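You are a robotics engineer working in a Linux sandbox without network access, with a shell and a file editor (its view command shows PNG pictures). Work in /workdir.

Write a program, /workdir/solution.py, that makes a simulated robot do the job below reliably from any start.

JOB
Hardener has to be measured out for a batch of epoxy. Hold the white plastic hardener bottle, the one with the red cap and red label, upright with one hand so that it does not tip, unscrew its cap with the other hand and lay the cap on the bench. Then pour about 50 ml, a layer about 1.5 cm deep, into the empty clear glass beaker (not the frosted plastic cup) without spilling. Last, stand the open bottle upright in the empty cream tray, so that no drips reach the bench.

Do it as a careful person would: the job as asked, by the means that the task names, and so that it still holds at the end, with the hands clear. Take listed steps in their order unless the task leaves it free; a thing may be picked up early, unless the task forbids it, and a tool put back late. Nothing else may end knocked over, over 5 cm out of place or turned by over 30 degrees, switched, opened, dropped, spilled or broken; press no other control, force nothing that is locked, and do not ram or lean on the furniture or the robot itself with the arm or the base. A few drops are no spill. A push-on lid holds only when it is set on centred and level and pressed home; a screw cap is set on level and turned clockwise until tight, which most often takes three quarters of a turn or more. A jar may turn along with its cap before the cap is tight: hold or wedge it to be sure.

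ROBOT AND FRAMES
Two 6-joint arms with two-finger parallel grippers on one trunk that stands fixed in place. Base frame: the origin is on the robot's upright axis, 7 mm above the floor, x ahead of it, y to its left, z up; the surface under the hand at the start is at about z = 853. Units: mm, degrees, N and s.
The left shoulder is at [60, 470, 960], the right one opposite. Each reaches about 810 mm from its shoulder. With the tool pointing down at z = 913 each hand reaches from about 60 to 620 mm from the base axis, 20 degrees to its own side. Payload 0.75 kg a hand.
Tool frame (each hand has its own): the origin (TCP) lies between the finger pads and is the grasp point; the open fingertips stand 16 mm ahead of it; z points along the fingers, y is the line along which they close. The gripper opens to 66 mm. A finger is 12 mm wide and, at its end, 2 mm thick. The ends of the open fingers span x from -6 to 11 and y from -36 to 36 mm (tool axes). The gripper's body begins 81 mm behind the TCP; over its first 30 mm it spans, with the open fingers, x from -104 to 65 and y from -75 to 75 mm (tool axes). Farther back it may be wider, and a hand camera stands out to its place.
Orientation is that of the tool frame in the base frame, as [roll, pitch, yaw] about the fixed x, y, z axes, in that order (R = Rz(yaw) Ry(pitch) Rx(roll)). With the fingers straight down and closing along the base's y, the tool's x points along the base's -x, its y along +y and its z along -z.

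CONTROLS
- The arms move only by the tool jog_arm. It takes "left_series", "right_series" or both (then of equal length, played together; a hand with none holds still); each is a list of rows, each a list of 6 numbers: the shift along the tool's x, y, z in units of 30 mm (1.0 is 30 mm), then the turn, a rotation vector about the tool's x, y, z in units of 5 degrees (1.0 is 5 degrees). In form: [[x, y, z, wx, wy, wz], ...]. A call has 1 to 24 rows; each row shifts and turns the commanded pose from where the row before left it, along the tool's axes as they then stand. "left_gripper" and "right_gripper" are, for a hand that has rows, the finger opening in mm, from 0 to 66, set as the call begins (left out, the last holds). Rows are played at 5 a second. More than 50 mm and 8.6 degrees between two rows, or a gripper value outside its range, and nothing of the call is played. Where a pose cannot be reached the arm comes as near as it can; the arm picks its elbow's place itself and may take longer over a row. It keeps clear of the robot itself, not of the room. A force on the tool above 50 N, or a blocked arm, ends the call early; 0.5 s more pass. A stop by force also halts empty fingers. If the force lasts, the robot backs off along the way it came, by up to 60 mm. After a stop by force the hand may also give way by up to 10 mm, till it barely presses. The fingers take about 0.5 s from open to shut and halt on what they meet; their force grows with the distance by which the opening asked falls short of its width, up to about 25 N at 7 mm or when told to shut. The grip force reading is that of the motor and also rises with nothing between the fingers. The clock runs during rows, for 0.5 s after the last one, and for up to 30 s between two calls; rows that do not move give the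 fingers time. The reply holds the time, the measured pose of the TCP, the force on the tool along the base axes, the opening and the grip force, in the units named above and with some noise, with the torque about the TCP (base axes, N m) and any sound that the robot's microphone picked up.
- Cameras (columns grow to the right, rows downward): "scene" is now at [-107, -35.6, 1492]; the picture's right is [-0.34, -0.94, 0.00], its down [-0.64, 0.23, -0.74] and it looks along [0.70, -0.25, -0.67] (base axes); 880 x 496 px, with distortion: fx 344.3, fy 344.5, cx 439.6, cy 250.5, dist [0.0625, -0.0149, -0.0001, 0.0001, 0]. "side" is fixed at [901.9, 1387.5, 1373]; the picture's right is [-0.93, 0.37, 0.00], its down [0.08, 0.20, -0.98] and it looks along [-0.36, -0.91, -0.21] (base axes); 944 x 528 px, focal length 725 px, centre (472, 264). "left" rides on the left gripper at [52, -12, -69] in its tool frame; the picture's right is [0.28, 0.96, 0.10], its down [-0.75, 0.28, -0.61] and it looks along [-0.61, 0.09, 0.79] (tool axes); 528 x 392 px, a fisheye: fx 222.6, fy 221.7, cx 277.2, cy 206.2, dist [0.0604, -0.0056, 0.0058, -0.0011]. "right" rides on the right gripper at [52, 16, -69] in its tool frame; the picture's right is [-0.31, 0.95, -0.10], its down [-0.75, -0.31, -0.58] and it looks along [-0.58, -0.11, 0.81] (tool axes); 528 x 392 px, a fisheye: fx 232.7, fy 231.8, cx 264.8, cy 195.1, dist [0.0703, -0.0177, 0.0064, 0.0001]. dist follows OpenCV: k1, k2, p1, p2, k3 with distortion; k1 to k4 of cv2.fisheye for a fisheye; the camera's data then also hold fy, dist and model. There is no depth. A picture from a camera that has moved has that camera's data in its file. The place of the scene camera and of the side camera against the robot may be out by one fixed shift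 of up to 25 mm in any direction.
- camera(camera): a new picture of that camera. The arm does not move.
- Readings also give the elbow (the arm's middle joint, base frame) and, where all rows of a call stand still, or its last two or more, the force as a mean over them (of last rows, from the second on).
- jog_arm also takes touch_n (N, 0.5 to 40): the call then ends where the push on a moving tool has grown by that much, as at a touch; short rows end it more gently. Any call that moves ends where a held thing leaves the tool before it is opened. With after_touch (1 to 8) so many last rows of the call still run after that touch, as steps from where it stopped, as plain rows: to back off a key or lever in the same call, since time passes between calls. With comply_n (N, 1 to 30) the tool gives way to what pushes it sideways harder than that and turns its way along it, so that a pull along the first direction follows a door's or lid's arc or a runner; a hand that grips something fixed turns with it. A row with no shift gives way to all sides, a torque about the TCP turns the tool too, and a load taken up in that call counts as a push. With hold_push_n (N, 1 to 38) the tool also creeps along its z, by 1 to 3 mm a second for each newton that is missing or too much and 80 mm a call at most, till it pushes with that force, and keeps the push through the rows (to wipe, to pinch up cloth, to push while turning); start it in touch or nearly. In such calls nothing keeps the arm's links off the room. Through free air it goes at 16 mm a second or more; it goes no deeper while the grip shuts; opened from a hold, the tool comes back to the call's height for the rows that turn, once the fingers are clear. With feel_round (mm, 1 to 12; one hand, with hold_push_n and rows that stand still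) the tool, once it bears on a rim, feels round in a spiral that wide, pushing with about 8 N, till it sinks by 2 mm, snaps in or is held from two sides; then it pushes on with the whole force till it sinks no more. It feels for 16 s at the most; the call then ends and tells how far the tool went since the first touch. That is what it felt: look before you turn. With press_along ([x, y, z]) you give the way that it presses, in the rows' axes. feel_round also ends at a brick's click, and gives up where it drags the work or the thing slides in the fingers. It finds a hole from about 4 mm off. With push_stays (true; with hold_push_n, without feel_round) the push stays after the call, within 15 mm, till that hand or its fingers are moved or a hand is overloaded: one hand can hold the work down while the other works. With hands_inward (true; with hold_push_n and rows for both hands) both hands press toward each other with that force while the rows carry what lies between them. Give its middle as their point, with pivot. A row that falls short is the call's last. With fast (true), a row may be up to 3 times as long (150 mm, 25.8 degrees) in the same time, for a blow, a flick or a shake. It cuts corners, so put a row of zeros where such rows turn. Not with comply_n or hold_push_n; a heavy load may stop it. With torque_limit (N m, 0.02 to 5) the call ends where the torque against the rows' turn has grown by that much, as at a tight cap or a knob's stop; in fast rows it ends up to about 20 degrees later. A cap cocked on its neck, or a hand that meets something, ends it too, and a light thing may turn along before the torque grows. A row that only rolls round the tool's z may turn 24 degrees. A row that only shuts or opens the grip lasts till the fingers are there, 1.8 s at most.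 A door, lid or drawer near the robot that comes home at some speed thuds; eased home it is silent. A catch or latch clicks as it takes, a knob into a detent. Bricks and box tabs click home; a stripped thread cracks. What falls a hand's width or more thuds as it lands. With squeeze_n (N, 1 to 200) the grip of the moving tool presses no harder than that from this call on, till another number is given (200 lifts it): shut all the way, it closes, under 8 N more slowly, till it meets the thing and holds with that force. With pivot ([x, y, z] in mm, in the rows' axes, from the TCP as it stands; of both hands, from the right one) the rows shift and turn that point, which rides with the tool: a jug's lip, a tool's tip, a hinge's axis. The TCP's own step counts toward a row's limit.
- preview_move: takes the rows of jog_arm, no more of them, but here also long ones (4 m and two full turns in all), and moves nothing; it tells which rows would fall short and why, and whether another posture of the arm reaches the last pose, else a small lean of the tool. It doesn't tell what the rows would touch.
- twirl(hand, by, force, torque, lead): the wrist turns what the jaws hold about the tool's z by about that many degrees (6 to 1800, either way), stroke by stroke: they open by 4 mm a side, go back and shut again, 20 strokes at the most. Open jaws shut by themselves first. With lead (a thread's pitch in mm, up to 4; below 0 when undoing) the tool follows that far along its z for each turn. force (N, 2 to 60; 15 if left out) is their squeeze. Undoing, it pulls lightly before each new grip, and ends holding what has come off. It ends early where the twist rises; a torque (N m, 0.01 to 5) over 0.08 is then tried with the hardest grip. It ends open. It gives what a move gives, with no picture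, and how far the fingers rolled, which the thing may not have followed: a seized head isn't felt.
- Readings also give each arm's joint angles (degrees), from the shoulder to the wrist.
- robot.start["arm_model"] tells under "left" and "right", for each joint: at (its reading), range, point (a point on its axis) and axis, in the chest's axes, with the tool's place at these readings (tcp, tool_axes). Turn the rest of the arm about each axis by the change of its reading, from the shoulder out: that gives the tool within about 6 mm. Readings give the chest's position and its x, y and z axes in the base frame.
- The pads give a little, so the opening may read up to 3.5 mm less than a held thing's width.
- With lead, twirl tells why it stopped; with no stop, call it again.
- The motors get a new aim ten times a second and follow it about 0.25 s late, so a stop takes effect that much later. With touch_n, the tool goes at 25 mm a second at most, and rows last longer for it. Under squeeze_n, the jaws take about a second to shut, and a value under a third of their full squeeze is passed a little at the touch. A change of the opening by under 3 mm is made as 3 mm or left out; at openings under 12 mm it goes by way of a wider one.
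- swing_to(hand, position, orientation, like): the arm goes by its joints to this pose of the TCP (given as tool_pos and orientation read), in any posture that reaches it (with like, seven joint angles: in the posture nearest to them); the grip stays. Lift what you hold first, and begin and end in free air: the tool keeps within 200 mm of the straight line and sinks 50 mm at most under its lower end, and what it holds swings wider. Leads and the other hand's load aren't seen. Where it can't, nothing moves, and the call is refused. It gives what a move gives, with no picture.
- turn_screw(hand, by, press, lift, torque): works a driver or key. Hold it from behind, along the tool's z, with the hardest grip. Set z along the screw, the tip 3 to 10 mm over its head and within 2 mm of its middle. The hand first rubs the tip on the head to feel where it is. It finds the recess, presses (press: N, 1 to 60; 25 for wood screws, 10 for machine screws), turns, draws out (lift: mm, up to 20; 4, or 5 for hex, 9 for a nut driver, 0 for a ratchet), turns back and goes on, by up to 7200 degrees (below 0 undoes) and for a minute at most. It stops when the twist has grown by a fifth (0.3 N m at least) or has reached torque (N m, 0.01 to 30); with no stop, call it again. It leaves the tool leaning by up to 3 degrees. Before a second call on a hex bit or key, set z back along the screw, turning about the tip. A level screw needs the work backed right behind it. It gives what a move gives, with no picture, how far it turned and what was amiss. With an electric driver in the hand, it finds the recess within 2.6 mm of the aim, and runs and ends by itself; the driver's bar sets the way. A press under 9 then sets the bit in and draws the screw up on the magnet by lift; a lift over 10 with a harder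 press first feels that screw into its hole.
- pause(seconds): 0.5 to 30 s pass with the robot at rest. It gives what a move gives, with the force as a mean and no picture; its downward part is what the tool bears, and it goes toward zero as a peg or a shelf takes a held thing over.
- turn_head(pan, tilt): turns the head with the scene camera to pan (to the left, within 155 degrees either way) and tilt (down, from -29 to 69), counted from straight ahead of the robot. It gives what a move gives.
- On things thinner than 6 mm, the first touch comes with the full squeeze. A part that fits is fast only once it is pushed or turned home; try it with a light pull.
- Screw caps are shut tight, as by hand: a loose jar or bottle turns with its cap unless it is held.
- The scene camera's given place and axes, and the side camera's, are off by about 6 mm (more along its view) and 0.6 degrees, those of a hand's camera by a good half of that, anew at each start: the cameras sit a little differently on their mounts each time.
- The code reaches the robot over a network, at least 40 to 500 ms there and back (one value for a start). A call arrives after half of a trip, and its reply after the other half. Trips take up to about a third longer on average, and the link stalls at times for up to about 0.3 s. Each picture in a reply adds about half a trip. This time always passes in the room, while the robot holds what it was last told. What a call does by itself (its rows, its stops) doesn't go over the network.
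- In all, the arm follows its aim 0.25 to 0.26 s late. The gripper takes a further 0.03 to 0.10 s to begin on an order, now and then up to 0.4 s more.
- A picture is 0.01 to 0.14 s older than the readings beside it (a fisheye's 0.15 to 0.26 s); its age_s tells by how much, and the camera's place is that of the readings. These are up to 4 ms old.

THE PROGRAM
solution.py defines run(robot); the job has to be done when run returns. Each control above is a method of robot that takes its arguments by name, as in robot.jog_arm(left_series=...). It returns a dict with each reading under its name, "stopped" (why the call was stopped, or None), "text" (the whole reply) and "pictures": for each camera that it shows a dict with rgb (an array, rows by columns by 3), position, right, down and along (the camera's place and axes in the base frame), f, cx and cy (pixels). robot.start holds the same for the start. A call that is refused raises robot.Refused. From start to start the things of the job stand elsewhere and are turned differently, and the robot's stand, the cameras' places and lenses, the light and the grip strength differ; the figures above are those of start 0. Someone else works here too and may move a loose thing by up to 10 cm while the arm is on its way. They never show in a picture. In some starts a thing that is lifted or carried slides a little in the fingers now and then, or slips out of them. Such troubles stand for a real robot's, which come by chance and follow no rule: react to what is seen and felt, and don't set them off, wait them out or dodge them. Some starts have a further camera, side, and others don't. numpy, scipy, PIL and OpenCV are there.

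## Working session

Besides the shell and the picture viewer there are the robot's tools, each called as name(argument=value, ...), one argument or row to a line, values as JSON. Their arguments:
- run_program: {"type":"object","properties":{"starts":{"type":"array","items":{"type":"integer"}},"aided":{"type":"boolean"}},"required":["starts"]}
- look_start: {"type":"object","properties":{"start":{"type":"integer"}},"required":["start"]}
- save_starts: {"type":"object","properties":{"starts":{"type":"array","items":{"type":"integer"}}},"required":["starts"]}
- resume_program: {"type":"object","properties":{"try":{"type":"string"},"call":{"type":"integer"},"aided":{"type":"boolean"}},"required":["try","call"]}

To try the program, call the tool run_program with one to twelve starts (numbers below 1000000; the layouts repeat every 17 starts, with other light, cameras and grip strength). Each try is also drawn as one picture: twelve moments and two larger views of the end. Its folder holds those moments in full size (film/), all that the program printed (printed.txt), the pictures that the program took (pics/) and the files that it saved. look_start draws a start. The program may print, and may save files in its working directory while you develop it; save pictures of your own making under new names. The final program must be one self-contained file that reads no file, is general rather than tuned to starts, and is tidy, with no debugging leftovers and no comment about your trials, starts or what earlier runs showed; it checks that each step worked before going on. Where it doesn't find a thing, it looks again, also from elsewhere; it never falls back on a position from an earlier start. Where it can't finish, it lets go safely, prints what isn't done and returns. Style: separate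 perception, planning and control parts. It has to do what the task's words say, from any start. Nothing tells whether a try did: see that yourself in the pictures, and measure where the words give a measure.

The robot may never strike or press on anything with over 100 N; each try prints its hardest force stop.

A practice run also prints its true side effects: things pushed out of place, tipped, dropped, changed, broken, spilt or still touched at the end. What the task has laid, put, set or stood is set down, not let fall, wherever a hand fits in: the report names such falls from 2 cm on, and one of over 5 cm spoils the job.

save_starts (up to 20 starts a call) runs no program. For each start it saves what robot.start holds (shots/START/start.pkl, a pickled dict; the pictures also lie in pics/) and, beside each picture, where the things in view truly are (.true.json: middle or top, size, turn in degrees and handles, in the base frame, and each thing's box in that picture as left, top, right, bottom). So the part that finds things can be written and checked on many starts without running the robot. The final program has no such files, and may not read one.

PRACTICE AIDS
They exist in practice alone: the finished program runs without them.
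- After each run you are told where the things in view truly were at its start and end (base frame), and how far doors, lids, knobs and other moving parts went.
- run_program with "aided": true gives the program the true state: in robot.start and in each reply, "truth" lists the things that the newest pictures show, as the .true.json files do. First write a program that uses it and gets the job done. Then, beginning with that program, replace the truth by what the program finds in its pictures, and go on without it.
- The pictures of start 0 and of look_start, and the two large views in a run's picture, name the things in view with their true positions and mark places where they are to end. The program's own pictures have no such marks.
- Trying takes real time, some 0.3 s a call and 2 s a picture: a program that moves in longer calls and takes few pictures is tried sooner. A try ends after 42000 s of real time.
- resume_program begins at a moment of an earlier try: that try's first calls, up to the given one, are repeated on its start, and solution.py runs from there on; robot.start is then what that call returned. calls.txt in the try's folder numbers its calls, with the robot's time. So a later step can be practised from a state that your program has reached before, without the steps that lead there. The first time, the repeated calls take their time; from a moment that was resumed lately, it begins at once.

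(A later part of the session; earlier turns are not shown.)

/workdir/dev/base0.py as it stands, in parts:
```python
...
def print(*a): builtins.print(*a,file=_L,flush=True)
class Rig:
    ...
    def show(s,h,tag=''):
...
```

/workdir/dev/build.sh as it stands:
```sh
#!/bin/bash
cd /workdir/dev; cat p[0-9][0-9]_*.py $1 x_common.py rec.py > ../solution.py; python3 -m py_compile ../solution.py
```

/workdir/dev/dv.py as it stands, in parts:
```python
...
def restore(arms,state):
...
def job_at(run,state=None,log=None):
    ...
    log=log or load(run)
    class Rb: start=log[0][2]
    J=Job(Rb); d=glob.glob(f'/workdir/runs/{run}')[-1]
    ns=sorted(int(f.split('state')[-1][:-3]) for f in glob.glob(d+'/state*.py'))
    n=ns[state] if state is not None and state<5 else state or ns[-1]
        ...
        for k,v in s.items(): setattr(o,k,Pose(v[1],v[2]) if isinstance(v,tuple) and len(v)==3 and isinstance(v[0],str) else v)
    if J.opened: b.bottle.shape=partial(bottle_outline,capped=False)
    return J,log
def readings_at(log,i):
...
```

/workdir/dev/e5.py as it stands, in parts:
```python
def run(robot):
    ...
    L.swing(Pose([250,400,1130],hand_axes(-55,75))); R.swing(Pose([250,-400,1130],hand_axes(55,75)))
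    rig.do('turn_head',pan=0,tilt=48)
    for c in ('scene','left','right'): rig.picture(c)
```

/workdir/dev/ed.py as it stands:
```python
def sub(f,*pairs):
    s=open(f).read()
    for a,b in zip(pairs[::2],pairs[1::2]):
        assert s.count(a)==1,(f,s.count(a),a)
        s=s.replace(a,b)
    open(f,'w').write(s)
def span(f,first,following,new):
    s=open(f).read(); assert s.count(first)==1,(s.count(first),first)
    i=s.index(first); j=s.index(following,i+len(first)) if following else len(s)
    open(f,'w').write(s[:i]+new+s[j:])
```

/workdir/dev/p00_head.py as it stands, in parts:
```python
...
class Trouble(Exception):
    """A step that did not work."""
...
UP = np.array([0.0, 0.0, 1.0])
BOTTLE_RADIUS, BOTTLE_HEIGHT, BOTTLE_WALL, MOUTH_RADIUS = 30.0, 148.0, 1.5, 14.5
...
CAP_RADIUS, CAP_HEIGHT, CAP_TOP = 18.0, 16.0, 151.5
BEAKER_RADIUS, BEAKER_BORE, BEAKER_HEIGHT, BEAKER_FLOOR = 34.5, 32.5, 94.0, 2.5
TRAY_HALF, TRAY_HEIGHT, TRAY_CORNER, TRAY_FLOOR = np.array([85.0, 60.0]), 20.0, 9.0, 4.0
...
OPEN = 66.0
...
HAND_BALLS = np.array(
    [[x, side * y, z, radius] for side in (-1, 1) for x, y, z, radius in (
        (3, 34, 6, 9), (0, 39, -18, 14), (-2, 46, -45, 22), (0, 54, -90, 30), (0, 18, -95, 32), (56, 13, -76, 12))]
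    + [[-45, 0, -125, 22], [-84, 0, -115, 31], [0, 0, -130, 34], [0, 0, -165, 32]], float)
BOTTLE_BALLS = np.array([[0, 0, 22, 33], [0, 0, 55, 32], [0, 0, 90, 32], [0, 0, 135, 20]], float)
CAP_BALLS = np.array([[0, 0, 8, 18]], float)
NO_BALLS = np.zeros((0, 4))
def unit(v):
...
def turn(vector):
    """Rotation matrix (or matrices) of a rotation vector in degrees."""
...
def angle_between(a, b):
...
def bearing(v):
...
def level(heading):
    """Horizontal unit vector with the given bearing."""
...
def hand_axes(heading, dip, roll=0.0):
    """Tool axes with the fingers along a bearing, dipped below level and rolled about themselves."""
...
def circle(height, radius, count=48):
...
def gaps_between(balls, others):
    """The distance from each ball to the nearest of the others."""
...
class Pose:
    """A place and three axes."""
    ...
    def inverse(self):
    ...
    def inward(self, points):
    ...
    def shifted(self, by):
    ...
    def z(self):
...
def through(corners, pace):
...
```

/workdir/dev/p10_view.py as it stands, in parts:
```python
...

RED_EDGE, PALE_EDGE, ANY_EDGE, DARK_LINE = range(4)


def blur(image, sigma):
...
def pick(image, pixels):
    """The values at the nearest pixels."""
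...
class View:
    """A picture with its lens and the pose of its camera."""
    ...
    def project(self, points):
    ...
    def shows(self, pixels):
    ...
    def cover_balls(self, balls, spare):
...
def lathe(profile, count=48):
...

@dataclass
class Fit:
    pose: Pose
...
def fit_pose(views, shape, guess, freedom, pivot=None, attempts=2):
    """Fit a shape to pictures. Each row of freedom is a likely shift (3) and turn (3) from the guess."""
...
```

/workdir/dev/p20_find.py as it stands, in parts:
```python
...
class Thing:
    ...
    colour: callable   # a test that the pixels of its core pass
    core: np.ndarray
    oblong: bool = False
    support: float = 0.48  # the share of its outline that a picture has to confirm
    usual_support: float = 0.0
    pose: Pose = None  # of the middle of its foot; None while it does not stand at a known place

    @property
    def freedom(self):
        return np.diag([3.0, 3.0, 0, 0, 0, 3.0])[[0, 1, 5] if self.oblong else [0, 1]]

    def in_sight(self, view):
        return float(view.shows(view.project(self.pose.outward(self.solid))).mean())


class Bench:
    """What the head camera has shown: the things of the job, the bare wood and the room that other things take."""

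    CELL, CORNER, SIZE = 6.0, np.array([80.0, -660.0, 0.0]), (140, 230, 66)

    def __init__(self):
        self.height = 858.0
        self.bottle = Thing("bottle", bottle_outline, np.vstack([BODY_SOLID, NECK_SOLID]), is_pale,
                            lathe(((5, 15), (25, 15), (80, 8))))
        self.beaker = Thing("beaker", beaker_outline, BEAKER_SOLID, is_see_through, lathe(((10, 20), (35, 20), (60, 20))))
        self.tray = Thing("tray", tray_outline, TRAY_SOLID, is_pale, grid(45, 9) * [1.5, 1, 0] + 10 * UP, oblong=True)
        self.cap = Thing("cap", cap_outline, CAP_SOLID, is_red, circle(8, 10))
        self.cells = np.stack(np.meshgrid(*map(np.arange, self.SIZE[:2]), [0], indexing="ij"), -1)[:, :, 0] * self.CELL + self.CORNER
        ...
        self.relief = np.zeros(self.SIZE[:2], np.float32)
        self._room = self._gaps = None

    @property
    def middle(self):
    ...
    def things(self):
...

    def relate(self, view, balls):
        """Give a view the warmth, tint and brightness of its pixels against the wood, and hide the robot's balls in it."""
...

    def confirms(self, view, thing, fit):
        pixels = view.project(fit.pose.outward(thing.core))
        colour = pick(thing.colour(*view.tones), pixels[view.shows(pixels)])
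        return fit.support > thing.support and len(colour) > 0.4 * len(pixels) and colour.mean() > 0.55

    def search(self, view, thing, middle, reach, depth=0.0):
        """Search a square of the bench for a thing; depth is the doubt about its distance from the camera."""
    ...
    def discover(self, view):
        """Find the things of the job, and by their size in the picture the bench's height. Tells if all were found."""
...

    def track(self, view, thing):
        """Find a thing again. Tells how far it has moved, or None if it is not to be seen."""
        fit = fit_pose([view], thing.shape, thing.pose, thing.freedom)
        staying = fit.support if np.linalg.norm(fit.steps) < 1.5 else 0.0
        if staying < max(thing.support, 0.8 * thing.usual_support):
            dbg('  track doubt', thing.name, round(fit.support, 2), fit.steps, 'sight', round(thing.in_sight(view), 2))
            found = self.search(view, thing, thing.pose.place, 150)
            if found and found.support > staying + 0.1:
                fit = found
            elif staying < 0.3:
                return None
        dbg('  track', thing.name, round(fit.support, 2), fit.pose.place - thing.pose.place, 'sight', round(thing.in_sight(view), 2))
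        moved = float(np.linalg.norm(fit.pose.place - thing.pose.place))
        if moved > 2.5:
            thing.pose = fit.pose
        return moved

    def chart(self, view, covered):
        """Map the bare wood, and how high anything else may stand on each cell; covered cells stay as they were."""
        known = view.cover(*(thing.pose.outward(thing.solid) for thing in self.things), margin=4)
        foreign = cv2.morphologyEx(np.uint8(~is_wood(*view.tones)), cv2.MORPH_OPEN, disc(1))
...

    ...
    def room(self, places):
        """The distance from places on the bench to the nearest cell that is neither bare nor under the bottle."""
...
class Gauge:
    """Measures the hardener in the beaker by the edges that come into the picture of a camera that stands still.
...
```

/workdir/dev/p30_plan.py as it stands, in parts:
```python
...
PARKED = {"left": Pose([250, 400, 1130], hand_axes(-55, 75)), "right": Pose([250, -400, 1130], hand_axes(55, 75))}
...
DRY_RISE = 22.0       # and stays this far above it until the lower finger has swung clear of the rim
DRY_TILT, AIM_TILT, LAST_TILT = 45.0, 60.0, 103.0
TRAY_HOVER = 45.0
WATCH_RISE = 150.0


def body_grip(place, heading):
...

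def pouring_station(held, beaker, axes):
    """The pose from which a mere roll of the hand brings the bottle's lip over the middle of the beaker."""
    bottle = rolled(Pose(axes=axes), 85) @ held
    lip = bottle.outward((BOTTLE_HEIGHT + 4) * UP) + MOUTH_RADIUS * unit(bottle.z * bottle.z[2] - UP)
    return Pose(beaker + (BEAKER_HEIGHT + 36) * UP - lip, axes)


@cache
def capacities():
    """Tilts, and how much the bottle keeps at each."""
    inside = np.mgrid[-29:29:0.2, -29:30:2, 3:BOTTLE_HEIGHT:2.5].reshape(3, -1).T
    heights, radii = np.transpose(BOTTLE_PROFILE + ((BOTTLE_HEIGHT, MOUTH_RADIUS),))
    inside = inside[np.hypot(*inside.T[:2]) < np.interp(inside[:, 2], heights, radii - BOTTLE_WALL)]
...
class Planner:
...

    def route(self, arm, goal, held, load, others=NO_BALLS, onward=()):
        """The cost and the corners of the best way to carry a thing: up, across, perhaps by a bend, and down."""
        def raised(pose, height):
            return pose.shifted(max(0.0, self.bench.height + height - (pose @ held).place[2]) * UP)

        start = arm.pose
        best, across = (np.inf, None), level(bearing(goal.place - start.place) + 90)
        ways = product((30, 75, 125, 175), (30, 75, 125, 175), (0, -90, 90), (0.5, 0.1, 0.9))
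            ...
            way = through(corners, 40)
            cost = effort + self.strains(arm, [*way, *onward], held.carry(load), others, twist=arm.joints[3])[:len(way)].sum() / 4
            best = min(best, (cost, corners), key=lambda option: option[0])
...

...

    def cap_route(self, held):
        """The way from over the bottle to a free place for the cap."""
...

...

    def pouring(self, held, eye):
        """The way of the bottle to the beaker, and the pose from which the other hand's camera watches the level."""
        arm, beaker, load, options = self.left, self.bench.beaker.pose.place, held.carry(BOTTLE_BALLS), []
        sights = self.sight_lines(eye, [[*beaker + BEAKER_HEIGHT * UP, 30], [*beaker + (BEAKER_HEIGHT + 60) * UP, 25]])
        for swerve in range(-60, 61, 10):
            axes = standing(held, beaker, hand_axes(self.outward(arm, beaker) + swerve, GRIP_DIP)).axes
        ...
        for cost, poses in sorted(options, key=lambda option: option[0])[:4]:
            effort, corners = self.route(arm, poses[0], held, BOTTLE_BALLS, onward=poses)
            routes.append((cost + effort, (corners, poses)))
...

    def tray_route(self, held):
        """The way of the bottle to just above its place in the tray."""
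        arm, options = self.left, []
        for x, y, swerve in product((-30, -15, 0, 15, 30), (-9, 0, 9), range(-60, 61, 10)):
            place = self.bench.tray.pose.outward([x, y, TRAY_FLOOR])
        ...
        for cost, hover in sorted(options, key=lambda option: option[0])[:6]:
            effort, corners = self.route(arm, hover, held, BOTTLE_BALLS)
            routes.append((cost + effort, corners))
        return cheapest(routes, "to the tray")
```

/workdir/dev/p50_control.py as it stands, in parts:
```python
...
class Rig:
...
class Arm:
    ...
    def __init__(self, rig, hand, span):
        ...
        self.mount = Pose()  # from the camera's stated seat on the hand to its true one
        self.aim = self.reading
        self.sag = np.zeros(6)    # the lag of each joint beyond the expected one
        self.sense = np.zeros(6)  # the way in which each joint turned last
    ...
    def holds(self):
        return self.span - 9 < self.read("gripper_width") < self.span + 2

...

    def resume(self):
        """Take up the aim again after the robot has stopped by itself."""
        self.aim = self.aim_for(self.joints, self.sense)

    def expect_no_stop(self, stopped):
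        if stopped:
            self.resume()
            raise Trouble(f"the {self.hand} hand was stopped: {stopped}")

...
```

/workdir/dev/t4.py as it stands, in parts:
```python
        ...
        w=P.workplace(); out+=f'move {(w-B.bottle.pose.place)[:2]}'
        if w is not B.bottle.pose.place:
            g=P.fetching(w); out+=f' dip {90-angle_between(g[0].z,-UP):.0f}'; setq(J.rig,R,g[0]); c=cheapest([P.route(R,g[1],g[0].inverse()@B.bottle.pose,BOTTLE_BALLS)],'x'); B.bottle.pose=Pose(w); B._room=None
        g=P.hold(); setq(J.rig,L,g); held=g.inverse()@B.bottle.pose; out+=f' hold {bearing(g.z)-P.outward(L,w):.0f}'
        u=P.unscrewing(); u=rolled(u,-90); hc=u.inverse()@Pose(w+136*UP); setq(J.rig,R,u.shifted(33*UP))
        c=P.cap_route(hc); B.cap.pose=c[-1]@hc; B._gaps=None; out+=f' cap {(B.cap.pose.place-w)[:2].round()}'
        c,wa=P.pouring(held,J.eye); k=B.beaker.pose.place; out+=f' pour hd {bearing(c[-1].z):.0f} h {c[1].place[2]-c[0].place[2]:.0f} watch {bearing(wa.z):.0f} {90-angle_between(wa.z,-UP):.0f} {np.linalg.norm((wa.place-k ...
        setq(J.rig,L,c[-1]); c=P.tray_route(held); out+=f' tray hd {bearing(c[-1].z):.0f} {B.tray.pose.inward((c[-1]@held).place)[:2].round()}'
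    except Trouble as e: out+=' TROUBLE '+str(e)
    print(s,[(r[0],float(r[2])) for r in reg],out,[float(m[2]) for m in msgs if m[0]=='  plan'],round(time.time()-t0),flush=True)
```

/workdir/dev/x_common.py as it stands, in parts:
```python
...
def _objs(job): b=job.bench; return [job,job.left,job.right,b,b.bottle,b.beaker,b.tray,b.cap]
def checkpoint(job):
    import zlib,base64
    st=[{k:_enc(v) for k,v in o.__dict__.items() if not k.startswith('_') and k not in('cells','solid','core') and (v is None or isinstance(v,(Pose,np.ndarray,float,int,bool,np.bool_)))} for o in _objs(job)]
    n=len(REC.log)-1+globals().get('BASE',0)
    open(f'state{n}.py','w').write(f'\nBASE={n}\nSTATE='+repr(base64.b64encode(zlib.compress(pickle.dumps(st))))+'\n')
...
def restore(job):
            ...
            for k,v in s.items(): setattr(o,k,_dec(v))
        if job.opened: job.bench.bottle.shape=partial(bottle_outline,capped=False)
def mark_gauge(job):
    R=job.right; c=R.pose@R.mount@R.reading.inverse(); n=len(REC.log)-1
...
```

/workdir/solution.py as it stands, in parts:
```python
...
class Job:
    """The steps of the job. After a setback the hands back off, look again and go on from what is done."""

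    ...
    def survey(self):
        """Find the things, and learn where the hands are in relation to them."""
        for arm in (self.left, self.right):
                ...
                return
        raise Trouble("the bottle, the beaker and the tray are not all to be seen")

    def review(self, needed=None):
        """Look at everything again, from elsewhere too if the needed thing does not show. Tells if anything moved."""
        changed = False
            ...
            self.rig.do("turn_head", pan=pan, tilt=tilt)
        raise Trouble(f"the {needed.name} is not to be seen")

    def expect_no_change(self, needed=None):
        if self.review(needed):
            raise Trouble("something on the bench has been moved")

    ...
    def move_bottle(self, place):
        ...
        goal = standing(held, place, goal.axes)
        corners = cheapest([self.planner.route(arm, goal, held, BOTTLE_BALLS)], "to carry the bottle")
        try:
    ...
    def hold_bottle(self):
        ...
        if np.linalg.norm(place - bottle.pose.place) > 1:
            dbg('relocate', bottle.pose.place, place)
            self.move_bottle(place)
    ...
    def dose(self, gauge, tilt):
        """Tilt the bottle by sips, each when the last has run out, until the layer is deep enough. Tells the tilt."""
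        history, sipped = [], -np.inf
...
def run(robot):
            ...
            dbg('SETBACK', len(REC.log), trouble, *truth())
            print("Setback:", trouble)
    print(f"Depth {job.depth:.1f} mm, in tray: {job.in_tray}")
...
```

```bash
cd /workdir/dev; python3 - <<'E'
from ed import *
sub('p50_control.py','''    def resume(self):
        """Take up the aim again after the robot has stopped by itself."""
        self.aim = self.aim_for(self.joints, self.sense)

    def expect_no_stop(self, stopped):
        if stopped:
            self.resume()
''','''    def expect_no_stop(self, stopped):
        if stopped:
            self.aim = self.reading
''','''                self.resume()
                return stopped''','''                self.aim = self.reading
                return stopped''')
sub('p10_view.py','''RED_EDGE, PALE_EDGE, ANY_EDGE, DARK_LINE = range(4)
''','''RED_EDGE, PALE_EDGE, ANY_EDGE, DARK_LINE = range(4)
WEAK_SUPPORT = 0.3  # a thing counts as seen where it is expected if this share of its outline shows
''')
sub('p20_find.py','''    core: np.ndarray
    oblong: bool = False
    support: float = 0.48  # the share of its outline that a picture has to confirm
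    usual_support: float = 0.0
    pose: Pose = None  # of the middle of its foot; None while it does not stand at a known place
''','''    core: np.ndarray
    balls: np.ndarray = None
    oblong: bool = False
    roaming: float = 150.0  # how far from its last place it may turn up
    support: float = 0.48   # the share of its outline that has to show when it is searched for
    usual_support: float = 0.0
    pose: Pose = None       # of the middle of its foot; None while it does not stand on the bench
    seen: bool = True       # at the last look
''','@dataclass\nclass Thing','@dataclass(eq=False)\nclass Thing',
'''lathe(((5, 15), (25, 15), (80, 8))))''','''lathe(((5, 15), (25, 15), (80, 8))), BOTTLE_BALLS)''',
'''is_red, circle(8, 10))''','''is_red, circle(8, 10), CAP_BALLS, roaming=350)''',
'''        self.height = 858.0
''','''        self.height = 858.0
        self.eye = None
''',
'''        self._room = self._gaps = None

    def footprint''','''        self.eye, self._room, self._gaps = view.pose.place, None, None

    def footprint''',
'''    def confirms(self, view, thing, fit):
        pixels = view.project(fit.pose.outward(thing.core))
        colour = pick(thing.colour(*view.tones), pixels[view.shows(pixels)])
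        return fit.support > thing.support and len(colour) > 0.4 * len(pixels) and colour.mean() > 0.55
''','''    def confirms(self, view, thing, fit):
        return fit.support > thing.support and thing.tints(view, fit.pose)

    def shows_capped(self, view):
        return self.cap.tints(view, self.bottle.pose.shifted((CAP_TOP - CAP_HEIGHT) * UP))
''',
'''    def in_sight(self, view):
        return float(view.shows(view.project(self.pose.outward(self.solid))).mean())
''','''    def in_sight(self, view):
        return float(view.shows(view.project(self.pose.outward(self.solid))).mean())

    def tints(self, view, pose):
        """Whether a view has this thing's colour at a pose."""
        pixels = view.project(pose.outward(self.core))
        colour = pick(self.colour(*view.tones), pixels[view.shows(pixels)])
        return len(colour) > 0.4 * len(pixels) and colour.mean() > 0.55
''')
span('p20_find.py','    def track(self, view, thing):','    def chart(','''    def track(self, view, thing):
        """Find a thing again, if it is to be seen. Tells how far it has moved."""
        fit = fit_pose([view], thing.shape, thing.pose, thing.freedom)
        staying = fit.support if np.linalg.norm(fit.steps) < 1.5 and thing.in_sight(view) > 0.3 else 0.0
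        thing.seen = True
        if staying < max(thing.support, 0.8 * thing.usual_support):
            dbg('  track doubt', thing.name, round(fit.support, 2), fit.steps, 'sight', round(thing.in_sight(view), 2))
            found = self.search(view, thing, thing.pose.place, thing.roaming)
            if found and found.support > staying + 0.1:
                fit = found
            elif staying < WEAK_SUPPORT:
                thing.seen = False
                return 0.0
        dbg('  track', thing.name, round(fit.support, 2), fit.pose.place - thing.pose.place, 'sight', round(thing.in_sight(view), 2))
        moved = float(np.linalg.norm(fit.pose.place - thing.pose.place))
        if moved > 2.5:
            thing.pose = fit.pose
        return moved

''')
sub('p30_plan.py','DRY_TILT, AIM_TILT, LAST_TILT = 45.0, 60.0, 103.0','DRY_TILT, AIM_TILT, LAST_TILT = 50.0, 65.0, 103.0',
'''WATCH_RISE = 150.0
''','''WATCH_RISE = 150.0
OVERHEAD = 185.0      # a hand that points down is clear of the bottle at this height
''')
span('p30_plan.py','def pouring_station','@cache','''def pouring_station(held, beaker, axes):
    """The pose from which a mere roll of the hand brings the bottle's lip over the beaker, the fingers clear of its rim."""
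    bottle = rolled(Pose(axes=axes), 85) @ held
    stream = bottle.outward((BOTTLE_HEIGHT + 9) * UP) + MOUTH_RADIUS * unit(bottle.z * bottle.z[2] - UP)
    station = Pose(beaker + (BEAKER_HEIGHT + 38) * UP - stream, axes)
    rim = np.insert(beaker + circle(BEAKER_HEIGHT, BEAKER_RADIUS), 3, 3.0, axis=1)
    while min(gaps_between(rolled(station, tilt).carry(HAND_BALLS), rim).min() for tilt in (AIM_TILT, 75, 85)) < 7:
        station = station.shifted(UP)
    return station


''')
span('p30_plan.py','    def cap_route(self, held):','    def pouring(','''    def retrieving(self):
        """The grip on the cap where it lies on the bench."""
        place = self.bench.cap.pose.place - (CAP_TOP - CAP_HEIGHT - 1) * UP
        others, options = self.bench.bottle.pose.carry(BOTTLE_BALLS), []
        for swerve in range(-150, 151, 30):
            grip = cap_grip(place, self.outward(self.right, place) + swerve)
            options.append((self.strains(self.right, [*self.ascent(grip), grip], others=others).max() + abs(swerve) / 150, grip))
        return cheapest(options, "to pick up the cap")

    def ascent(self, pose):
        """The corners of the right hand's way up from among the things."""
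        clear = backed_off(pose, CAP_LIFT)
        clear = clear.shifted(max(0.0, self.bench.height + OVERHEAD - clear.place[2]) * UP)
        return clear, clear.shifted(45 * UP - 50 * level(self.outward(self.right, clear.place)))

    def resting(self, arm):
        """The way to a free place for what a hand carries, where it hides neither the beaker nor the tray."""
        bench, options = self.bench, [(np.inf, None)]
        here, beaker = bench.below(arm.load_pose).place, bench.beaker.pose.place
        others = np.vstack([(self.right if arm is self.left else self.left).balls(),
                            bench.bottle.pose.carry(BOTTLE_BALLS) if bench.bottle.pose else NO_BALLS])
        sights = self.sight_lines([*beaker, 90], [*bench.tray.pose.place, 120]) if arm is self.left else NO_BALLS
        for place in self.free_places(here, 45):
            effort = np.linalg.norm(place - here) / 100
            if effort > min(cost for cost, _ in options):
                break
            effort += shortfall(bench.room(place), 75, 12) + shortfall(np.linalg.norm(place - beaker), 240, 60)
            for swerve in (0, -25, 25) if arm is self.left else (0, -45, -90):
                heading = self.outward(arm, place) - self.outward(arm, here) + swerve
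                goal = standing(arm.held, place, turn([0, 0, heading]) @ arm.pose.axes)
                poses = [goal.shifted(height * UP) for height in (170, 85, 0)]
                strain = self.strains(arm, poses, others=others + [0, 0, 0, 12], sights=sights).max()
                options.append((effort + abs(swerve) / 200 + strain, goal))
        goal = cheapest(options, f"to put the {arm.load.name} down")
        return cheapest([self.route(arm, goal, others)], f"to carry the {arm.load.name}")

    def sight_lines(self, *targets, eye=None):
        """Balls along the lines from an eye, by default the head camera, to (x, y, z, radius) targets."""
        return np.vstack([np.linspace(target, [*(self.bench.eye if eye is None else eye), 0], 30)[1:18] for target in targets])

''')
sub('p30_plan.py','def route(self, arm, goal, held, load, others','def route(self, arm, goal, others',
'(pose @ held).place[2]) * UP)','(pose @ arm.held).place[2]) * UP)',
'''        start = arm.pose
''','''        start, load = arm.pose, arm.held.carry(arm.load.balls)
''','[*way, *onward], held.carry(load), others','[*way, *onward], load, others',
'def pouring(self, held, eye):','def pouring(self):',
'''        arm, beaker, load, options = self.left, self.bench.beaker.pose.place, held.carry(BOTTLE_BALLS), []
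        sights = self.sight_lines(eye, [[*beaker + BEAKER_HEIGHT * UP, 30], [*beaker + (BEAKER_HEIGHT + 60) * UP, 25]])
''','''        arm, held, beaker, options = self.left, self.left.held, self.bench.beaker.pose.place, []
        load = held.carry(BOTTLE_BALLS)
        sights = self.sight_lines([*beaker + BEAKER_HEIGHT * UP, 30], [*beaker + (BEAKER_HEIGHT + 60) * UP, 25])
''','self.route(arm, poses[0], held, BOTTLE_BALLS, onward=poses)','self.route(arm, poses[0], onward=poses)',
'''def tray_route(self, held):''','''def tray_route(self):''','''        arm, options = self.left, []
        for x, y, swerve''','''        arm, held, options = self.left, self.left.held, []
        for x, y, swerve''','self.route(arm, hover, held, BOTTLE_BALLS)','self.route(arm, hover)',
'''        return cheapest(routes, "to the tray")
''','''        return cheapest(routes, "to the tray")

    def lookout(self, corners):
        """A pose of the right hand, clear of the bottle's way, from which its camera shows the tray."""
        tray, options = self.bench.tray.pose.place, []
        hand = np.vstack([HAND_BALLS, self.left.held.carry(BOTTLE_BALLS)])
        others = np.vstack([pose.carry(hand + [0, 0, 0, 30]) for pose in [corners[0], *through(corners, 60)]])
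        sights = self.sight_lines([*tray + GRIP_HEIGHT * UP, 80])
        for swerve, distance in product(range(-60, 61, 20), range(200, 500, 40)):
            heading = self.outward(self.right, tray) + swerve
            pose = Pose(tray + (OVERHEAD + 45) * UP - distance * level(heading), hand_axes(heading, 75))
            clearness = gaps_between(corners[-1].carry(HAND_BALLS), self.sight_lines([*tray, 50], eye=pose.place))
            cost = self.strains(self.right, [pose], others=others, sights=sights).max() + shortfall(clearness, 0, 30)
            options.append((cost + distance / 50 + abs(swerve) / 60, pose))
        return cheapest(options, "to watch the tray")
''')
sub('p20_find.py','''    def relate(self, view, balls):''','''    def below(self, pose):
        return Pose([*pose.place[:2], self.height])

    def relate(self, view, balls):''')
E
cat > p60_job.py <<'E'
# ======================================================================================
# The job
# ======================================================================================

HEAD_VIEWS = ((0, 48), (22, 52), (-22, 52), (0, 62))  # (pan, tilt)
WANTED_DEPTH = 15.0
TILT_BACK = 6.0  # ends the flow
THREAD_PITCH = 3.0
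ATTEMPTS = 8


class Job:
    """The steps of the job. After a setback the hands back off, look again and go on from what is done."""

    def __init__(self, robot):
        self.rig, self.bench = Rig(robot), Bench()
        self.left, self.right = Arm(self.rig, "left", 2 * BOTTLE_RADIUS), Arm(self.rig, "right", 2 * CAP_RADIUS)
        self.arms = self.left, self.right
        self.planner = Planner(self.bench, *self.arms)
        self.depth = 0.0  # of the hardener in the beaker
        self.opened = self.cap_laid = self.in_tray = False

    @property
    def poured(self):
        return self.depth > WANTED_DEPTH - 1.6

    # ---- Looking

    def look(self, arm=None):
        """The view of a hand's camera, or else of the head's."""
        view = arm.look() if arm else View(self.rig.picture("scene"))
        return self.bench.relate(view, np.vstack([other.balls() for other in self.arms if other is not arm]))

    def loads(self):
        return np.vstack([NO_BALLS] + [arm.load_pose.carry(arm.load.balls) for arm in self.arms if arm.carries])

    def track(self, view, things):
        """Tells if any of the things has moved."""
        view.hidden |= view.cover_balls(self.loads(), 6)
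        return max(self.bench.track(view, thing) for thing in things) > 10

    def chart(self, view):
        self.bench.chart(view, view.cover_balls(np.vstack([self.left.balls(), self.right.balls(), self.loads()]), 35))

    def head_views(self):
        for pan, tilt in HEAD_VIEWS:
            self.rig.do("turn_head", pan=pan, tilt=tilt)
            yield self.look()

    def other_views(self, thing):
        if self.right.distance(thing.pose) < 450 and not self.right.load:
            yield self.look(self.right)
        yield from self.head_views()

    def survey(self):
        """Find the things, and learn where the hands are in relation to them."""
        for arm in self.arms:
            calibrated = arm.calibrate_camera()
            arm.swing(PARKED[arm.hand])
            if not calibrated:
                arm.calibrate_camera()
        for view in self.head_views():
            if self.bench.discover(view):
                self.chart(view)
                for arm in self.arms:
                    arm.register(self.bench.things, 60)
                return
        raise Trouble("the bottle, the beaker and the tray are not all to be seen")

    def review(self, needed=None):
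        """Look at everything again, from elsewhere too if the needed thing does not show. Tells if anything moved."""
        view = self.look()
        changed = self.track(view, self.bench.things)
        if needed and not needed.seen:
            for other in self.other_views(needed):
                changed |= self.track(other, [needed])
                if needed.seen:
                    break
            else:
                raise Trouble(f"the {needed.name} is not to be seen")
        self.chart(view)
        return changed

    def expect_no_change(self, needed=None):
        if self.review(needed):
            raise Trouble("something on the bench has been moved")

    def home_in(self, arm, thing, limit):
        if not arm.register([thing], limit):
            raise Trouble(f"the {arm.hand} hand does not see the {thing.name} where it was")

    def locate_bottle(self):
        """See how the bottle lies in the left hand, and from two other sides where it is."""
        if not (self.left.inspect() and self.left.observe([self.look(), self.look(self.right)], 35)):
            raise Trouble("the bottle does not show where the left hand should have it")

    # ---- Handling

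    def pinch(self, arm):
        arm.grip(0)
        if not arm.holds:
            raise Trouble(f"the {arm.hand} hand has missed its grip")

    def grasp(self, arm, thing):
        arm.grip(0, squeeze=6)
        self.pinch(arm)
        arm.load, arm.held = thing, arm.pose.inverse() @ thing.pose
        arm.inspect()
        dbg('held', arm.read('gripper_width'), *truth())

    def carry(self, arm, corners):
        """Take the load along a way, and see how it lies in the fingers then."""
        arm.load.pose = None
        arm.move(corners[1], pace=8)
        arm.move(*corners[2:], pace=14)
        if not arm.holds:
            raise Trouble(f"the {arm.load.name} has slipped out")
        arm.inspect()
        dbg('carried', arm.load_pose.place, arm.pose.place - corners[-1].place, arm.joints, *truth())

    def put_down(self, arm, place):
        thing = arm.load
        arm.set_down(place)
        thing.pose = Pose([*arm.load_pose.place[:2], place[2]])
        dbg('set down', thing.name, thing.pose.place, *truth())
        self.withdraw(arm)
        self.review(thing)
        dbg('left', thing.name, thing.pose.place, *truth())

    def deliver(self, arm, corners):
        place = (corners[-1] @ arm.held).place
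        self.carry(arm, corners[:-1])
        self.expect_no_change()
        self.put_down(arm, place)

    def withdraw(self, arm):
        """Let go, and park the hand."""
        arm.load = arm.held = None
        if arm.distance(PARKED[arm.hand]) > 50:
            arm.grip(OPEN)
            if arm.pose.place[2] < self.bench.height + OVERHEAD + 15:
                way = [drawn_back(arm.pose, *step) for step in RETREAT] if arm is self.left else self.planner.ascent(arm.pose)
                arm.move(*way, pace=10)
            arm.swing(PARKED[arm.hand])

    # ---- Opening

    def reach_cap(self, thing, grip):
        """Bring the open fingers down around the cap, steering by the thing that it is on, or by itself."""
        arm = self.right
        hover, above = self.planner.ascent(grip)
        arm.swing(above)
        self.expect_no_change()
        arm.register(self.bench.things, 35)
        for pose, limit in ((hover, 20), (backed_off(grip, 20), 10), (grip, 8)):
            arm.settle(pose)
            self.home_in(arm, thing, limit)
        if arm.distance(grip) > 1.5:
            arm.settle(grip)

    def fetch_bottle(self):
        """Take the closed bottle by its cap to where both hands reach it, unless it stands there."""
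        arm, bottle, place = self.right, self.bench.bottle, self.planner.workplace()
        if np.linalg.norm(place - bottle.pose.place) > 1:
            dbg('relocate', bottle.pose.place, place)
            grip, goal = self.planner.fetching(place)
            self.reach_cap(bottle, grip)
            self.grasp(arm, bottle)
            self.deliver(arm, cheapest([self.planner.route(arm, standing(arm.held, place, goal.axes))], "to carry the bottle"))

    def hold_bottle(self):
        arm, bottle, grip = self.left, self.bench.bottle, self.planner.hold()
        above, *stops, _ = (drawn_back(grip, *step) for step in APPROACH)
        arm.swing(Pose(drawn_back(above, 60, 10).place, hand_axes(bearing(grip.z), 50)))
        arm.register(self.bench.things, 35)
        arm.swing(above)
        for pose, limit in zip(stops, (22, 10, 8)):
            self.expect_no_change()
            arm.settle(pose, tolerance=limit / 6)
            self.home_in(arm, bottle, limit)
        arm.settle(stops[-1])
        arm.move(grip, pace=8)
        self.home_in(arm, bottle, 8)
        if arm.distance(grip) > 2.5:
            arm.settle(grip, tolerance=2.5)
        self.grasp(arm, bottle)

    def mark_opened(self, opened):
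        self.opened = opened
        self.bench.bottle.shape = partial(bottle_outline, capped=not opened)

    def unscrew(self):
        arm = self.right
        self.reach_cap(self.bench.bottle, self.planner.unscrewing())
        for stroke in range(6):
            if stroke:
                arm.grip(2 * CAP_RADIUS + 12)
                arm.roll(STROKE, 22.5)
            self.pinch(arm)
            arm.roll(-STROKE, 15, rise=THREAD_PITCH * STROKE / 360 if stroke < 4 else 0)
            dbg('  stroke', arm.read('gripper_width'), *truth())
        seat, foot = arm.pose, self.left.load_pose
        arm.load, arm.held = self.bench.cap, seat.inverse() @ Pose(seat.outward(10 * UP) - CAP_HEIGHT / 2 * UP)
        self.mark_opened(True)
        arm.move(seat.shifted(CAP_LIFT * UP), pace=4, learn=False)
        self.left.inspect()
        dbg('lift', arm.pose.place - seat.place, self.left.load_pose.place - foot.place, arm.read('gripper_width'), *truth())
        if not arm.holds or (arm.pose.place - seat.place - self.left.load_pose.place + foot.place)[2] < CAP_LIFT / 2:
            arm.move(seat, pace=5, learn=False)
            arm.grip(OPEN)
            raise Trouble("the cap has not come off")
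        arm.settle(seat.shifted(CAP_LIFT * UP), tolerance=4)

    def lay_cap(self):
        arm, cap = self.right, self.bench.cap
        if not arm.load:
            self.review(cap)
            self.cap_laid = True  # it lies on the bench, even if it cannot be picked up and laid down properly
            self.reach_cap(cap, self.planner.retrieving())
            self.grasp(arm, cap)
            self.cap_laid = False
        self.deliver(arm, self.planner.resting(arm))
        self.cap_laid = True

    # ---- Pouring

    def keep_watch(self, watch):
        """Bring the right hand's camera down beside the beaker."""
        arm = self.right
        arm.swing(watch.shifted(WATCH_RISE * UP))
        for rise in (WATCH_RISE / 2, 0):
            self.expect_no_change(self.bench.beaker)
            arm.register(self.bench.things, 20)
            arm.settle(watch.shifted(rise * UP), pace=15, tolerance=4)
        self.expect_no_change(self.bench.beaker)
        arm.register([self.bench.beaker], 8)

    def aim_mouth(self, axes, tilt, rise):
        """Put the hand where the lip will be over the beaker, as the cameras show the two."""
        arm, beaker = self.left, self.bench.beaker
        for _ in range(5):
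            self.locate_bottle()
            goal = rolled(pouring_station(arm.held, beaker.pose.place, axes), tilt).shifted(rise * UP)
            dbg('aim', arm.pose.place - goal.place, 'rel', arm.load_pose.outward(74 * UP) - beaker.pose.place, *truth())
            if arm.distance(goal) < 4 + rise / 4:
                return
            arm.settle(goal, pace=8, tolerance=2.5)
            self.expect_no_change(beaker)
        raise Trouble("the bottle's mouth does not come to rest over the beaker")

    def dose(self, gauge, tilt):
        """Tilt the bottle by sips, each when the last has run out, until the layer is deep enough. Tells the tilt."""
        history, sipped = [], -np.inf
        while tilt < LAST_TILT and len(history) < 150:
            now, self.depth = self.rig.time, gauge.read(self.right.look())
            then, earlier = next(((t, d) for t, d in reversed(history) if t < now - 1.0), (now - 1.0, self.depth))
            history.append((now, self.depth))
            rise, missing = max(0.0, self.depth - earlier) / (now - then), WANTED_DEPTH - self.depth
            dbg('   dose', now, round(tilt, 1), round(self.left.joints[5], 2), round(self.depth, 2), round(rise, 2))
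            if missing - 0.7 * rise < 0.8:
                break
            if self.depth and (now - sipped < 1.5 or missing < 7 * rise):
                self.rig.do("pause", seconds=0.5)
                continue
            if not self.depth:
                self.expect_no_change(self.bench.beaker)
            step = min(tilt_step(tilt, np.clip(missing, 4, 8) if self.depth else 15), 4)
            self.left.roll(step, 2)
            tilt, sipped = tilt + step, self.rig.time
        return tilt

    def pour(self):
        arm = self.left
        self.review()
        corners, watch = self.planner.pouring()
        self.carry(arm, corners)
        self.keep_watch(watch)
        arm.roll(DRY_TILT, 4)
        self.aim_mouth(corners[-1].axes, DRY_TILT, DRY_RISE)
        gauge = Gauge(self.right.look(), self.bench.beaker.pose.place, self.depth)
        dbg('GAUGE', mark_gauge(self))
        arm.roll(AIM_TILT - DRY_TILT, 2)
        self.aim_mouth(corners[-1].axes, AIM_TILT, 0)
        tilt = AIM_TILT
        for top_up in range(3):
            if top_up:
                arm.roll(TILT_BACK - 1.5, 2)
                tilt += TILT_BACK - 1.5
            try:
                tilt = self.dose(gauge, tilt) - TILT_BACK
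            finally:
                arm.roll(-TILT_BACK, 6)
            self.rig.do("pause", seconds=2)
            self.depth = gauge.read(self.right.look())
            dbg('POURED', self.depth, tilt)
            if self.poured:
                break
        self.raise_bottle()
        if not self.poured:
            raise Trouble("too little has run into the beaker")

    def raise_bottle(self):
        """Lift the tilted bottle clear of the beaker and turn it upright, with the other hand out of its way."""
        arm = self.left
        arm.move(rolled(arm.pose.shifted(DRY_RISE * UP), -TILT_BACK), pace=6)
        self.withdraw(self.right)
        arm.move(arm.pose.shifted((STATION_RISE - DRY_RISE) * UP), pace=12)
        arm.roll((bearing(UP @ arm.pose.axes) - bearing(arm.held.z) + 180) % 360 - 180, 5)

    # ---- Putting away

    def stand_in_tray(self):
        arm, bench = self.left, self.bench
        self.review()
        corners = self.planner.tray_route()
        place = (corners[-1] @ arm.held).place - TRAY_HOVER * UP
        self.right.swing(self.planner.lookout(corners))
        self.right.register(bench.things, 25)
        self.carry(arm, corners)
        self.expect_no_change(bench.tray)
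        self.locate_bottle()
        dbg('tray place', bench.tray.pose.inward(place), 'now', bench.tray.pose.inward(arm.load_pose.place), *truth())
        self.put_down(arm, place)
        self.withdraw(self.right)
        if np.any(abs(bench.tray.pose.inward(bench.bottle.pose.place)[:2]) > TRAY_HALF - BOTTLE_RADIUS + 3):
            raise Trouble("the bottle does not stand in the tray")
        self.in_tray = True

    # ---- The whole

    def back_off(self):
        """Free the hands, but for a lifted load that is still on its way, and see how things stand."""
        left, right, bench = self.left, self.right, self.bench
        for arm in self.arms:
            if arm.carries and not arm.holds:
                arm.load.pose = bench.below(arm.load_pose)
        if left.carries and angle_between(left.load_pose.z, UP) > 30:
            self.raise_bottle()
        for arm in (right, left):
            if not arm.carries:
                self.withdraw(arm)
        view = next(self.head_views())
        self.track(view, bench.things)
        if bench.bottle.pose and bench.bottle.seen and not self.cap_laid and not right.carries and bench.shows_capped(view):
            self.mark_opened(False)
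            bench.cap.pose = None
        self.chart(view)
        if right.load is bench.bottle:
            self.deliver(right, self.planner.resting(right))
        if left.carries and not (bench.tray if self.poured else bench.beaker).seen:
            self.carry(left, self.planner.aside())

    def work(self):
        if not self.bench.tray.pose:
            self.survey()
            dbg('#', checkpoint(self), *truth())
        if not self.opened:
            self.fetch_bottle()
            self.hold_bottle()
            self.unscrew()
            dbg('#', checkpoint(self))
        if not self.cap_laid:
            self.lay_cap()
            dbg('#', checkpoint(self))
        if not self.left.load:
            self.review(self.bench.bottle)
            self.hold_bottle()
        if not self.poured:
            self.pour()
            dbg('#', checkpoint(self))
        self.stand_in_tray()

    def give_up(self):
        self.back_off()
        for arm in self.arms:
            if arm.carries:
                self.deliver(arm, self.planner.resting(arm))

    def report(self):
        steps = {"the cap is not unscrewed": self.opened, "the cap does not lie on the bench": self.cap_laid,
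                 "the 50 ml are not poured": self.poured, "the bottle does not stand in the tray": self.in_tray}
        undone = [text for text, done in steps.items() if not done]
        print("Not done: " + "; ".join(undone) + "." if undone else "Done.", f"The hardener stands {self.depth:.1f} mm deep.")


def run(robot):
    job = Job(robot)
    dbg('#', restore(job))
    for attempt in range(ATTEMPTS):
        try:
            if attempt:
                job.back_off()
            job.work()
            break
        except Trouble as trouble:
            dbg('SETBACK', len(REC.log), trouble, *truth())
            dbg('#', checkpoint(job, True))
            print("Setback:", trouble)
    else:
        try:
            job.give_up()
        except Trouble as trouble:
            print("The hands could not be cleared:", trouble)
    job.report()
E
```

```text
(no output)
```

```bash
cd /workdir/dev; python3 - <<'E'
from ed import *
sub('p30_plan.py','''    def resting(self, arm):
        """The way to a free place for what a hand carries, where it hides neither the beaker nor the tray."""''',
'''    def resting(self, arm, hover=0.0):
        """The way to (or above) a free place for what a hand carries, where it hides neither the beaker nor the tray."""''',
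'[self.route(arm, goal, others)]','[self.route(arm, goal.shifted(hover * UP), others)]')
sub('p60_job.py','self.planner.aside()','self.planner.resting(left, BEAKER_HEIGHT + 30)',
'''            self.review(cap)
            self.cap_laid = True  # it lies on the bench, even if it cannot be picked up and laid down properly
''','''            self.cap_laid = True  # a cap that has slipped out stays where it lies if it cannot be picked up
            self.review(cap)
''','''"the cap does not lie on the bench": self.cap_laid,''','''"the cap is not seen on the bench": self.cap_laid and self.bench.cap.seen,''')
sub('x_common.py','def checkpoint(job):','def checkpoint(job,setback=False):',
'''    n=len(REC.log)-1+globals''','''    for k,a in ((1,job.left),(2,job.right)): st[k]['load']=a.load and a.load.name
    st[0]['setback']=setback
    n=len(REC.log)-1+globals''',
'''        if job.opened: job.bench.bottle.shape=partial(bottle_outline,capped=False)
''','''        job.mark_opened(job.opened)
        for a in job.arms: a.load=a.load and getattr(job.bench,a.load)
        if job.setback: job.back_off()
''')
sub('dv.py','''    if J.opened: b.bottle.shape=partial(bottle_outline,capped=False)
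''','''    J.mark_opened(J.opened)
    for a in J.arms: a.load=a.load and getattr(b,a.load)
''')
span('t4.py',"        if w is not B.bottle.pose.place:","    except Trouble",'''        if w is not B.bottle.pose.place:
            g=P.fetching(w); out+=f' dip {90-angle_between(g[0].z,-UP):.0f}'; setq(J.rig,R,g[0]); R.load,R.held=B.bottle,g[0].inverse()@B.bottle.pose; c=cheapest([P.route(R,g[1])],'x'); B.bottle.pose=Pose(w); B._room=None
        g=P.hold(); setq(J.rig,L,g); L.load=B.bottle; L.held=held=g.inverse()@B.bottle.pose; out+=f' hold {bearing(g.z)-P.outward(L,w):.0f}'
        u=P.unscrewing(); u=rolled(u,-90); R.load=B.cap; R.held=hc=u.inverse()@Pose(w+136*UP); setq(J.rig,R,u.shifted(33*UP))
        c=P.resting(R); B.cap.pose=c[-1]@hc; B._gaps=None; out+=f' cap {(B.cap.pose.place-w)[:2].round()}'; P.retrieving(); setq(J.rig,R,PARKED['right'])
        c,wa=P.pouring(); k=B.beaker.pose.place; out+=f' pour hd {bearing(c[-1].z):.0f} h {c[1].place[2]-c[0].place[2]:.0f} z {c[-1].place[2]-k[2]-94-75:.0f} watch {bearing(wa.z):.0f} {90-angle_between(wa.z,-UP):.0f} {np.linalg.norm((wa.place-k)[:2]):.0f}'
        setq(J.rig,L,c[-1]); B.bottle.pose=None; c=P.resting(L,124); out+=f' aside {c[-1].place[:2].round()}'; c=P.tray_route(); out+=f' tray hd {bearing(c[-1].z):.0f} {B.tray.pose.inward((c[-1]@held).place)[:2].round()}'
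        o=P.lookout(c); out+=f' look {bearing(o.z):.0f} {np.linalg.norm((o.place-B.tray.pose.place)[:2]):.0f}'
''')
sub('t4.py','class Rb:\n','class Rb:\n        Refused=KeyError\n')
E
./build.sh; (python3 t4.py 19 20 21 22 23 24 25 26 27 > /tmp/t4a.txt 2>&1 &  python3 t4.py 28 29 30 31 32 33 34 35 > /tmp/t4b.txt 2>&1; wait); cat /tmp/t4a.txt /tmp/t4b.txt
```

```text
Traceback (most recent call last):
  File "/workdir/dev/t4.py", line 16, in <module>
    for a in (L,R): a.calibrate_camera(Rb.start['pictures'][a.hand])
                    ~~~~~~~~~~~~~~~~~~^^^^^^^^^^^^^^^^^^^^^^^^^^^^^^
TypeError: Arm.calibrate_camera() takes 1 positional argument but 2 were given
Traceback (most recent call last):
  File "/workdir/dev/t4.py", line 16, in <module>
    for a in (L,R): a.calibrate_camera(Rb.start['pictures'][a.hand])
                    ~~~~~~~~~~~~~~~~~~^^^^^^^^^^^^^^^^^^^^^^^^^^^^^^
TypeError: Arm.calibrate_camera() takes 1 positional argument but 2 were given
```

```bash
cd /workdir/dev; python3 - <<'E'
from ed import *
sub('t4.py',"    for a in (L,R): a.calibrate_camera(Rb.start['pictures'][a.hand])\n","    J.rig.picture=Rb.start['pictures'].get\n    for a in (L,R): a.calibrate_camera()\n    del J.rig.picture\n")
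E
(python3 t4.py 19 20 21 22 23 24 25 26 27 > /tmp/t4a.txt 2>&1 &  python3 t4.py 28 29 30 31 32 33 34 35 > /tmp/t4b.txt 2>&1; wait); cat /tmp/t4a.txt /tmp/t4b.txt
```

```text
19 [(0.59, 1.7), (0.54, 1.1)] move [-40.  20.] dip 90 hold 10 cap [-120. -140.] pour hd -28 h 125 z 43 watch 38 50 110 aside [357. 261.] tray hd 16 [0. 0.] look 51 400 [4.6, 0.0, 0.6, 0.2, 5.3, 1.9, 4.8, 13.3, 5.9, 4.6, 2.1, 0.6, 2.4, 8.0] 16
20 [(0.4, 1.7), (0.36, 0.8)] move [-60. -80.] dip 60 hold 10 cap [  20. -140.] pour hd -90 h 30 z 43 watch 68 50 110 aside [311. 395.] tray hd -60 [30. -0.] look 58 320 [5.2, 2.0, 0.6, 0.1, 1.9, 1.4, 4.7, 13.1, 5.7, 4.4, 2.6, 0.6, 3.8, 6.4] 16
21 [(0.39, 1.7), (0.52, 2.7)] move [0. 0.] hold 10 cap [ -20. -160.] pour hd -35 h 75 z 43 watch 55 50 110 aside [364. 290.] tray hd -9 [0. 0.] look 47 360 [0.2, 0.2, 5.1, 1.6, 4.9, 13.8, 7.1, 4.4, 2.3, 0.6, 3.5, 7.2] 17
22 [(0.57, 1.0), (0.45, 2.6)] move [-60.   0.] dip 80 hold 10 cap [ -20. -160.] pour hd -43 h 75 z 43 watch 51 50 110 aside [494. 273.] tray hd -18 [30. -0.] look 47 360 [4.8, 0.7, 0.6, 0.2, 4.8, 1.6, 4.9, 13.8, 7.5, 4.6, 2.4, 0.6, 5.1, 7.2] 15
23 [(0.62, 1.2), (0.49, 1.9)] move [-100.  -20.] dip 70 hold 10 cap [  20. -140.] pour hd -38 h 75 z 43 watch 53 50 110 aside [480. 358.] tray hd -66 [0. 0.] look 45 400 [5.3, 1.8, 0.7, 0.2, 4.7, 1.4, 4.7, 14.2, 7.2, 4.4, 2.1, 0.6, 5.5, 8.0] 16
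24 [(0.64, 1.6), (0.39, 1.0)] move [0. 0.] hold 0 cap [ -80. -120.] pour hd -82 h 30 z 43 watch 63 50 110 aside [300. 390.] tray hd -0 [0. 0.] look 64 400 [2.1, 0.1, 2.3, 1.9, 5.6, 15.1, 4.9, 4.4, 2.7, 0.6, 2.2, 8.0] 16
25 [(0.35, 2.0), (0.46, 2.0)] move [0. 0.] hold -10 cap [ -20. -140.] pour hd -76 h 30 z 43 watch 61 50 110 aside [349. 352.] tray hd -54 [0. 0.] look 49 280 [0.1, 0.1, 2.6, 1.4, 4.6, 13.5, 4.9, 4.4, 2.6, 0.6, 5.8, 5.6] 15
26 [(0.48, 1.3), (0.48, 1.5)] move [ -40. -100.] dip 70 hold 10 cap [  20. -140.] pour hd -80 h 75 z 43 watch 40 50 110 aside [431. 282.] tray hd 1 [0. 0.] look 49 440 [5.2, 1.3, 0.6, 0.1, 3.6, 1.4, 4.7, 13.1, 5.5, 4.6, 2.5, 0.6, 2.4, 9.4] 14
27 [(0.45, 1.4), (0.49, 1.1)] move [-120.  120.] dip 90 hold 10 cap [   0. -180.] pour hd -31 h 125 z 43 watch 29 50 110 aside [654.  74.] tray hd -1 [0. 0.] look 57 240 [5.9, 0.3, 0.6, 0.2, 3.4, 1.8, 4.8, 14.6, 6.3, 4.6, 2.0, 2.2, 2.2, 4.8] 15
28 [(0.36, 1.5), (0.46, 1.7)] move [0. 0.] hold -10 cap [   0. -140.] pour hd -39 h 30 z 43 watch 44 40 110 aside [495. 396.] tray hd -69 [0. 0.] look 45 360 [0.4, 0.3, 2.9, 1.4, 4.7, 13.7, 4.6, 5.3, 1.9, 0.6, 4.8, 7.2] 15
29 [(0.5, 1.3), (0.46, 1.2)] move [-80. -80.] dip 70 hold 10 cap [  60. -120.] pour hd -81 h 75 z 43 watch 38 50 110 aside [381. 239.] tray hd -0 [0. 0.] look 45 320 [5.2, 1.4, 0.6, 0.1, 2.6, 1.4, 4.7, 13.8, 5.3, 4.6, 2.6, 0.6, 2.6, 7.0] 17
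30 [(0.44, 1.6), (0.54, 2.1)] move [0. 0.] hold 10 cap [  20. -140.] pour hd -76 h 30 z 43 watch 60 50 110 aside [336. 324.] tray hd -90 [0. 0.] look 47 240 [0.3, 0.3, 2.4, 1.4, 4.6, 13.4, 4.8, 4.4, 2.6, 0.6, 2.1, 4.8] 16
31 [(0.33, 2.4), (0.53, 1.0)] move [0. 0.] hold -10 cap [  20. -140.] pour hd -61 h 125 z 43 watch 52 50 110 aside [389. 287.] tray hd -34 [30. -0.] look 54 360 [0.3, 0.1, 3.5, 1.4, 4.7, 13.5, 6.6, 4.4, 2.6, 0.6, 3.7, 7.7] 16
32 [(0.66, 1.2), (0.42, 1.9)] move [-60. -20.] dip 70 hold 10 cap [  20. -140.] pour hd -27 h 30 z 43 watch 64 50 110 aside [370. 350.] tray hd 17 [15.  0.] look 45 320 [4.8, 1.3, 0.6, 0.1, 2.4, 1.4, 4.7, 13.3, 4.6, 4.4, 1.9, 0.6, 4.0, 6.4] 13
33 [(0.47, 1.3), (0.44, 1.6)] move [0. 0.] hold 10 cap [  20. -140.] pour hd -85 h 30 z 43 watch 69 50 110 aside [313. 424.] tray hd 31 [0. 0.] look 49 320 [0.1, 0.1, 2.6, 1.4, 4.7, 13.5, 5.0, 4.4, 2.5, 0.6, 2.7, 6.9] 14
34 [(0.42, 1.4), (0.44, 3.5)] move [0. 0.] hold 10 cap [  -0. -160.] pour hd -19 h 125 z 43 watch 47 50 110 aside [266. 305.] tray hd -80 [-15.  -0.] look 48 240 [0.1, 0.1, 2.6, 1.6, 4.6, 14.0, 5.9, 4.6, 2.2, 0.6, 6.4, 4.8] 14
35 [(0.61, 1.7), (0.45, 2.7)] move [0. 0.] hold 10 cap [ -20. -140.] pour hd -83 h 30 z 43 watch 60 50 110 aside [365. 359.] tray hd -17 [0. 0.] look 50 360 [3.3, 0.4, 3.8, 1.6, 6.6, 14.5, 5.9, 4.4, 2.7, 0.6, 2.6, 7.2] 20
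```

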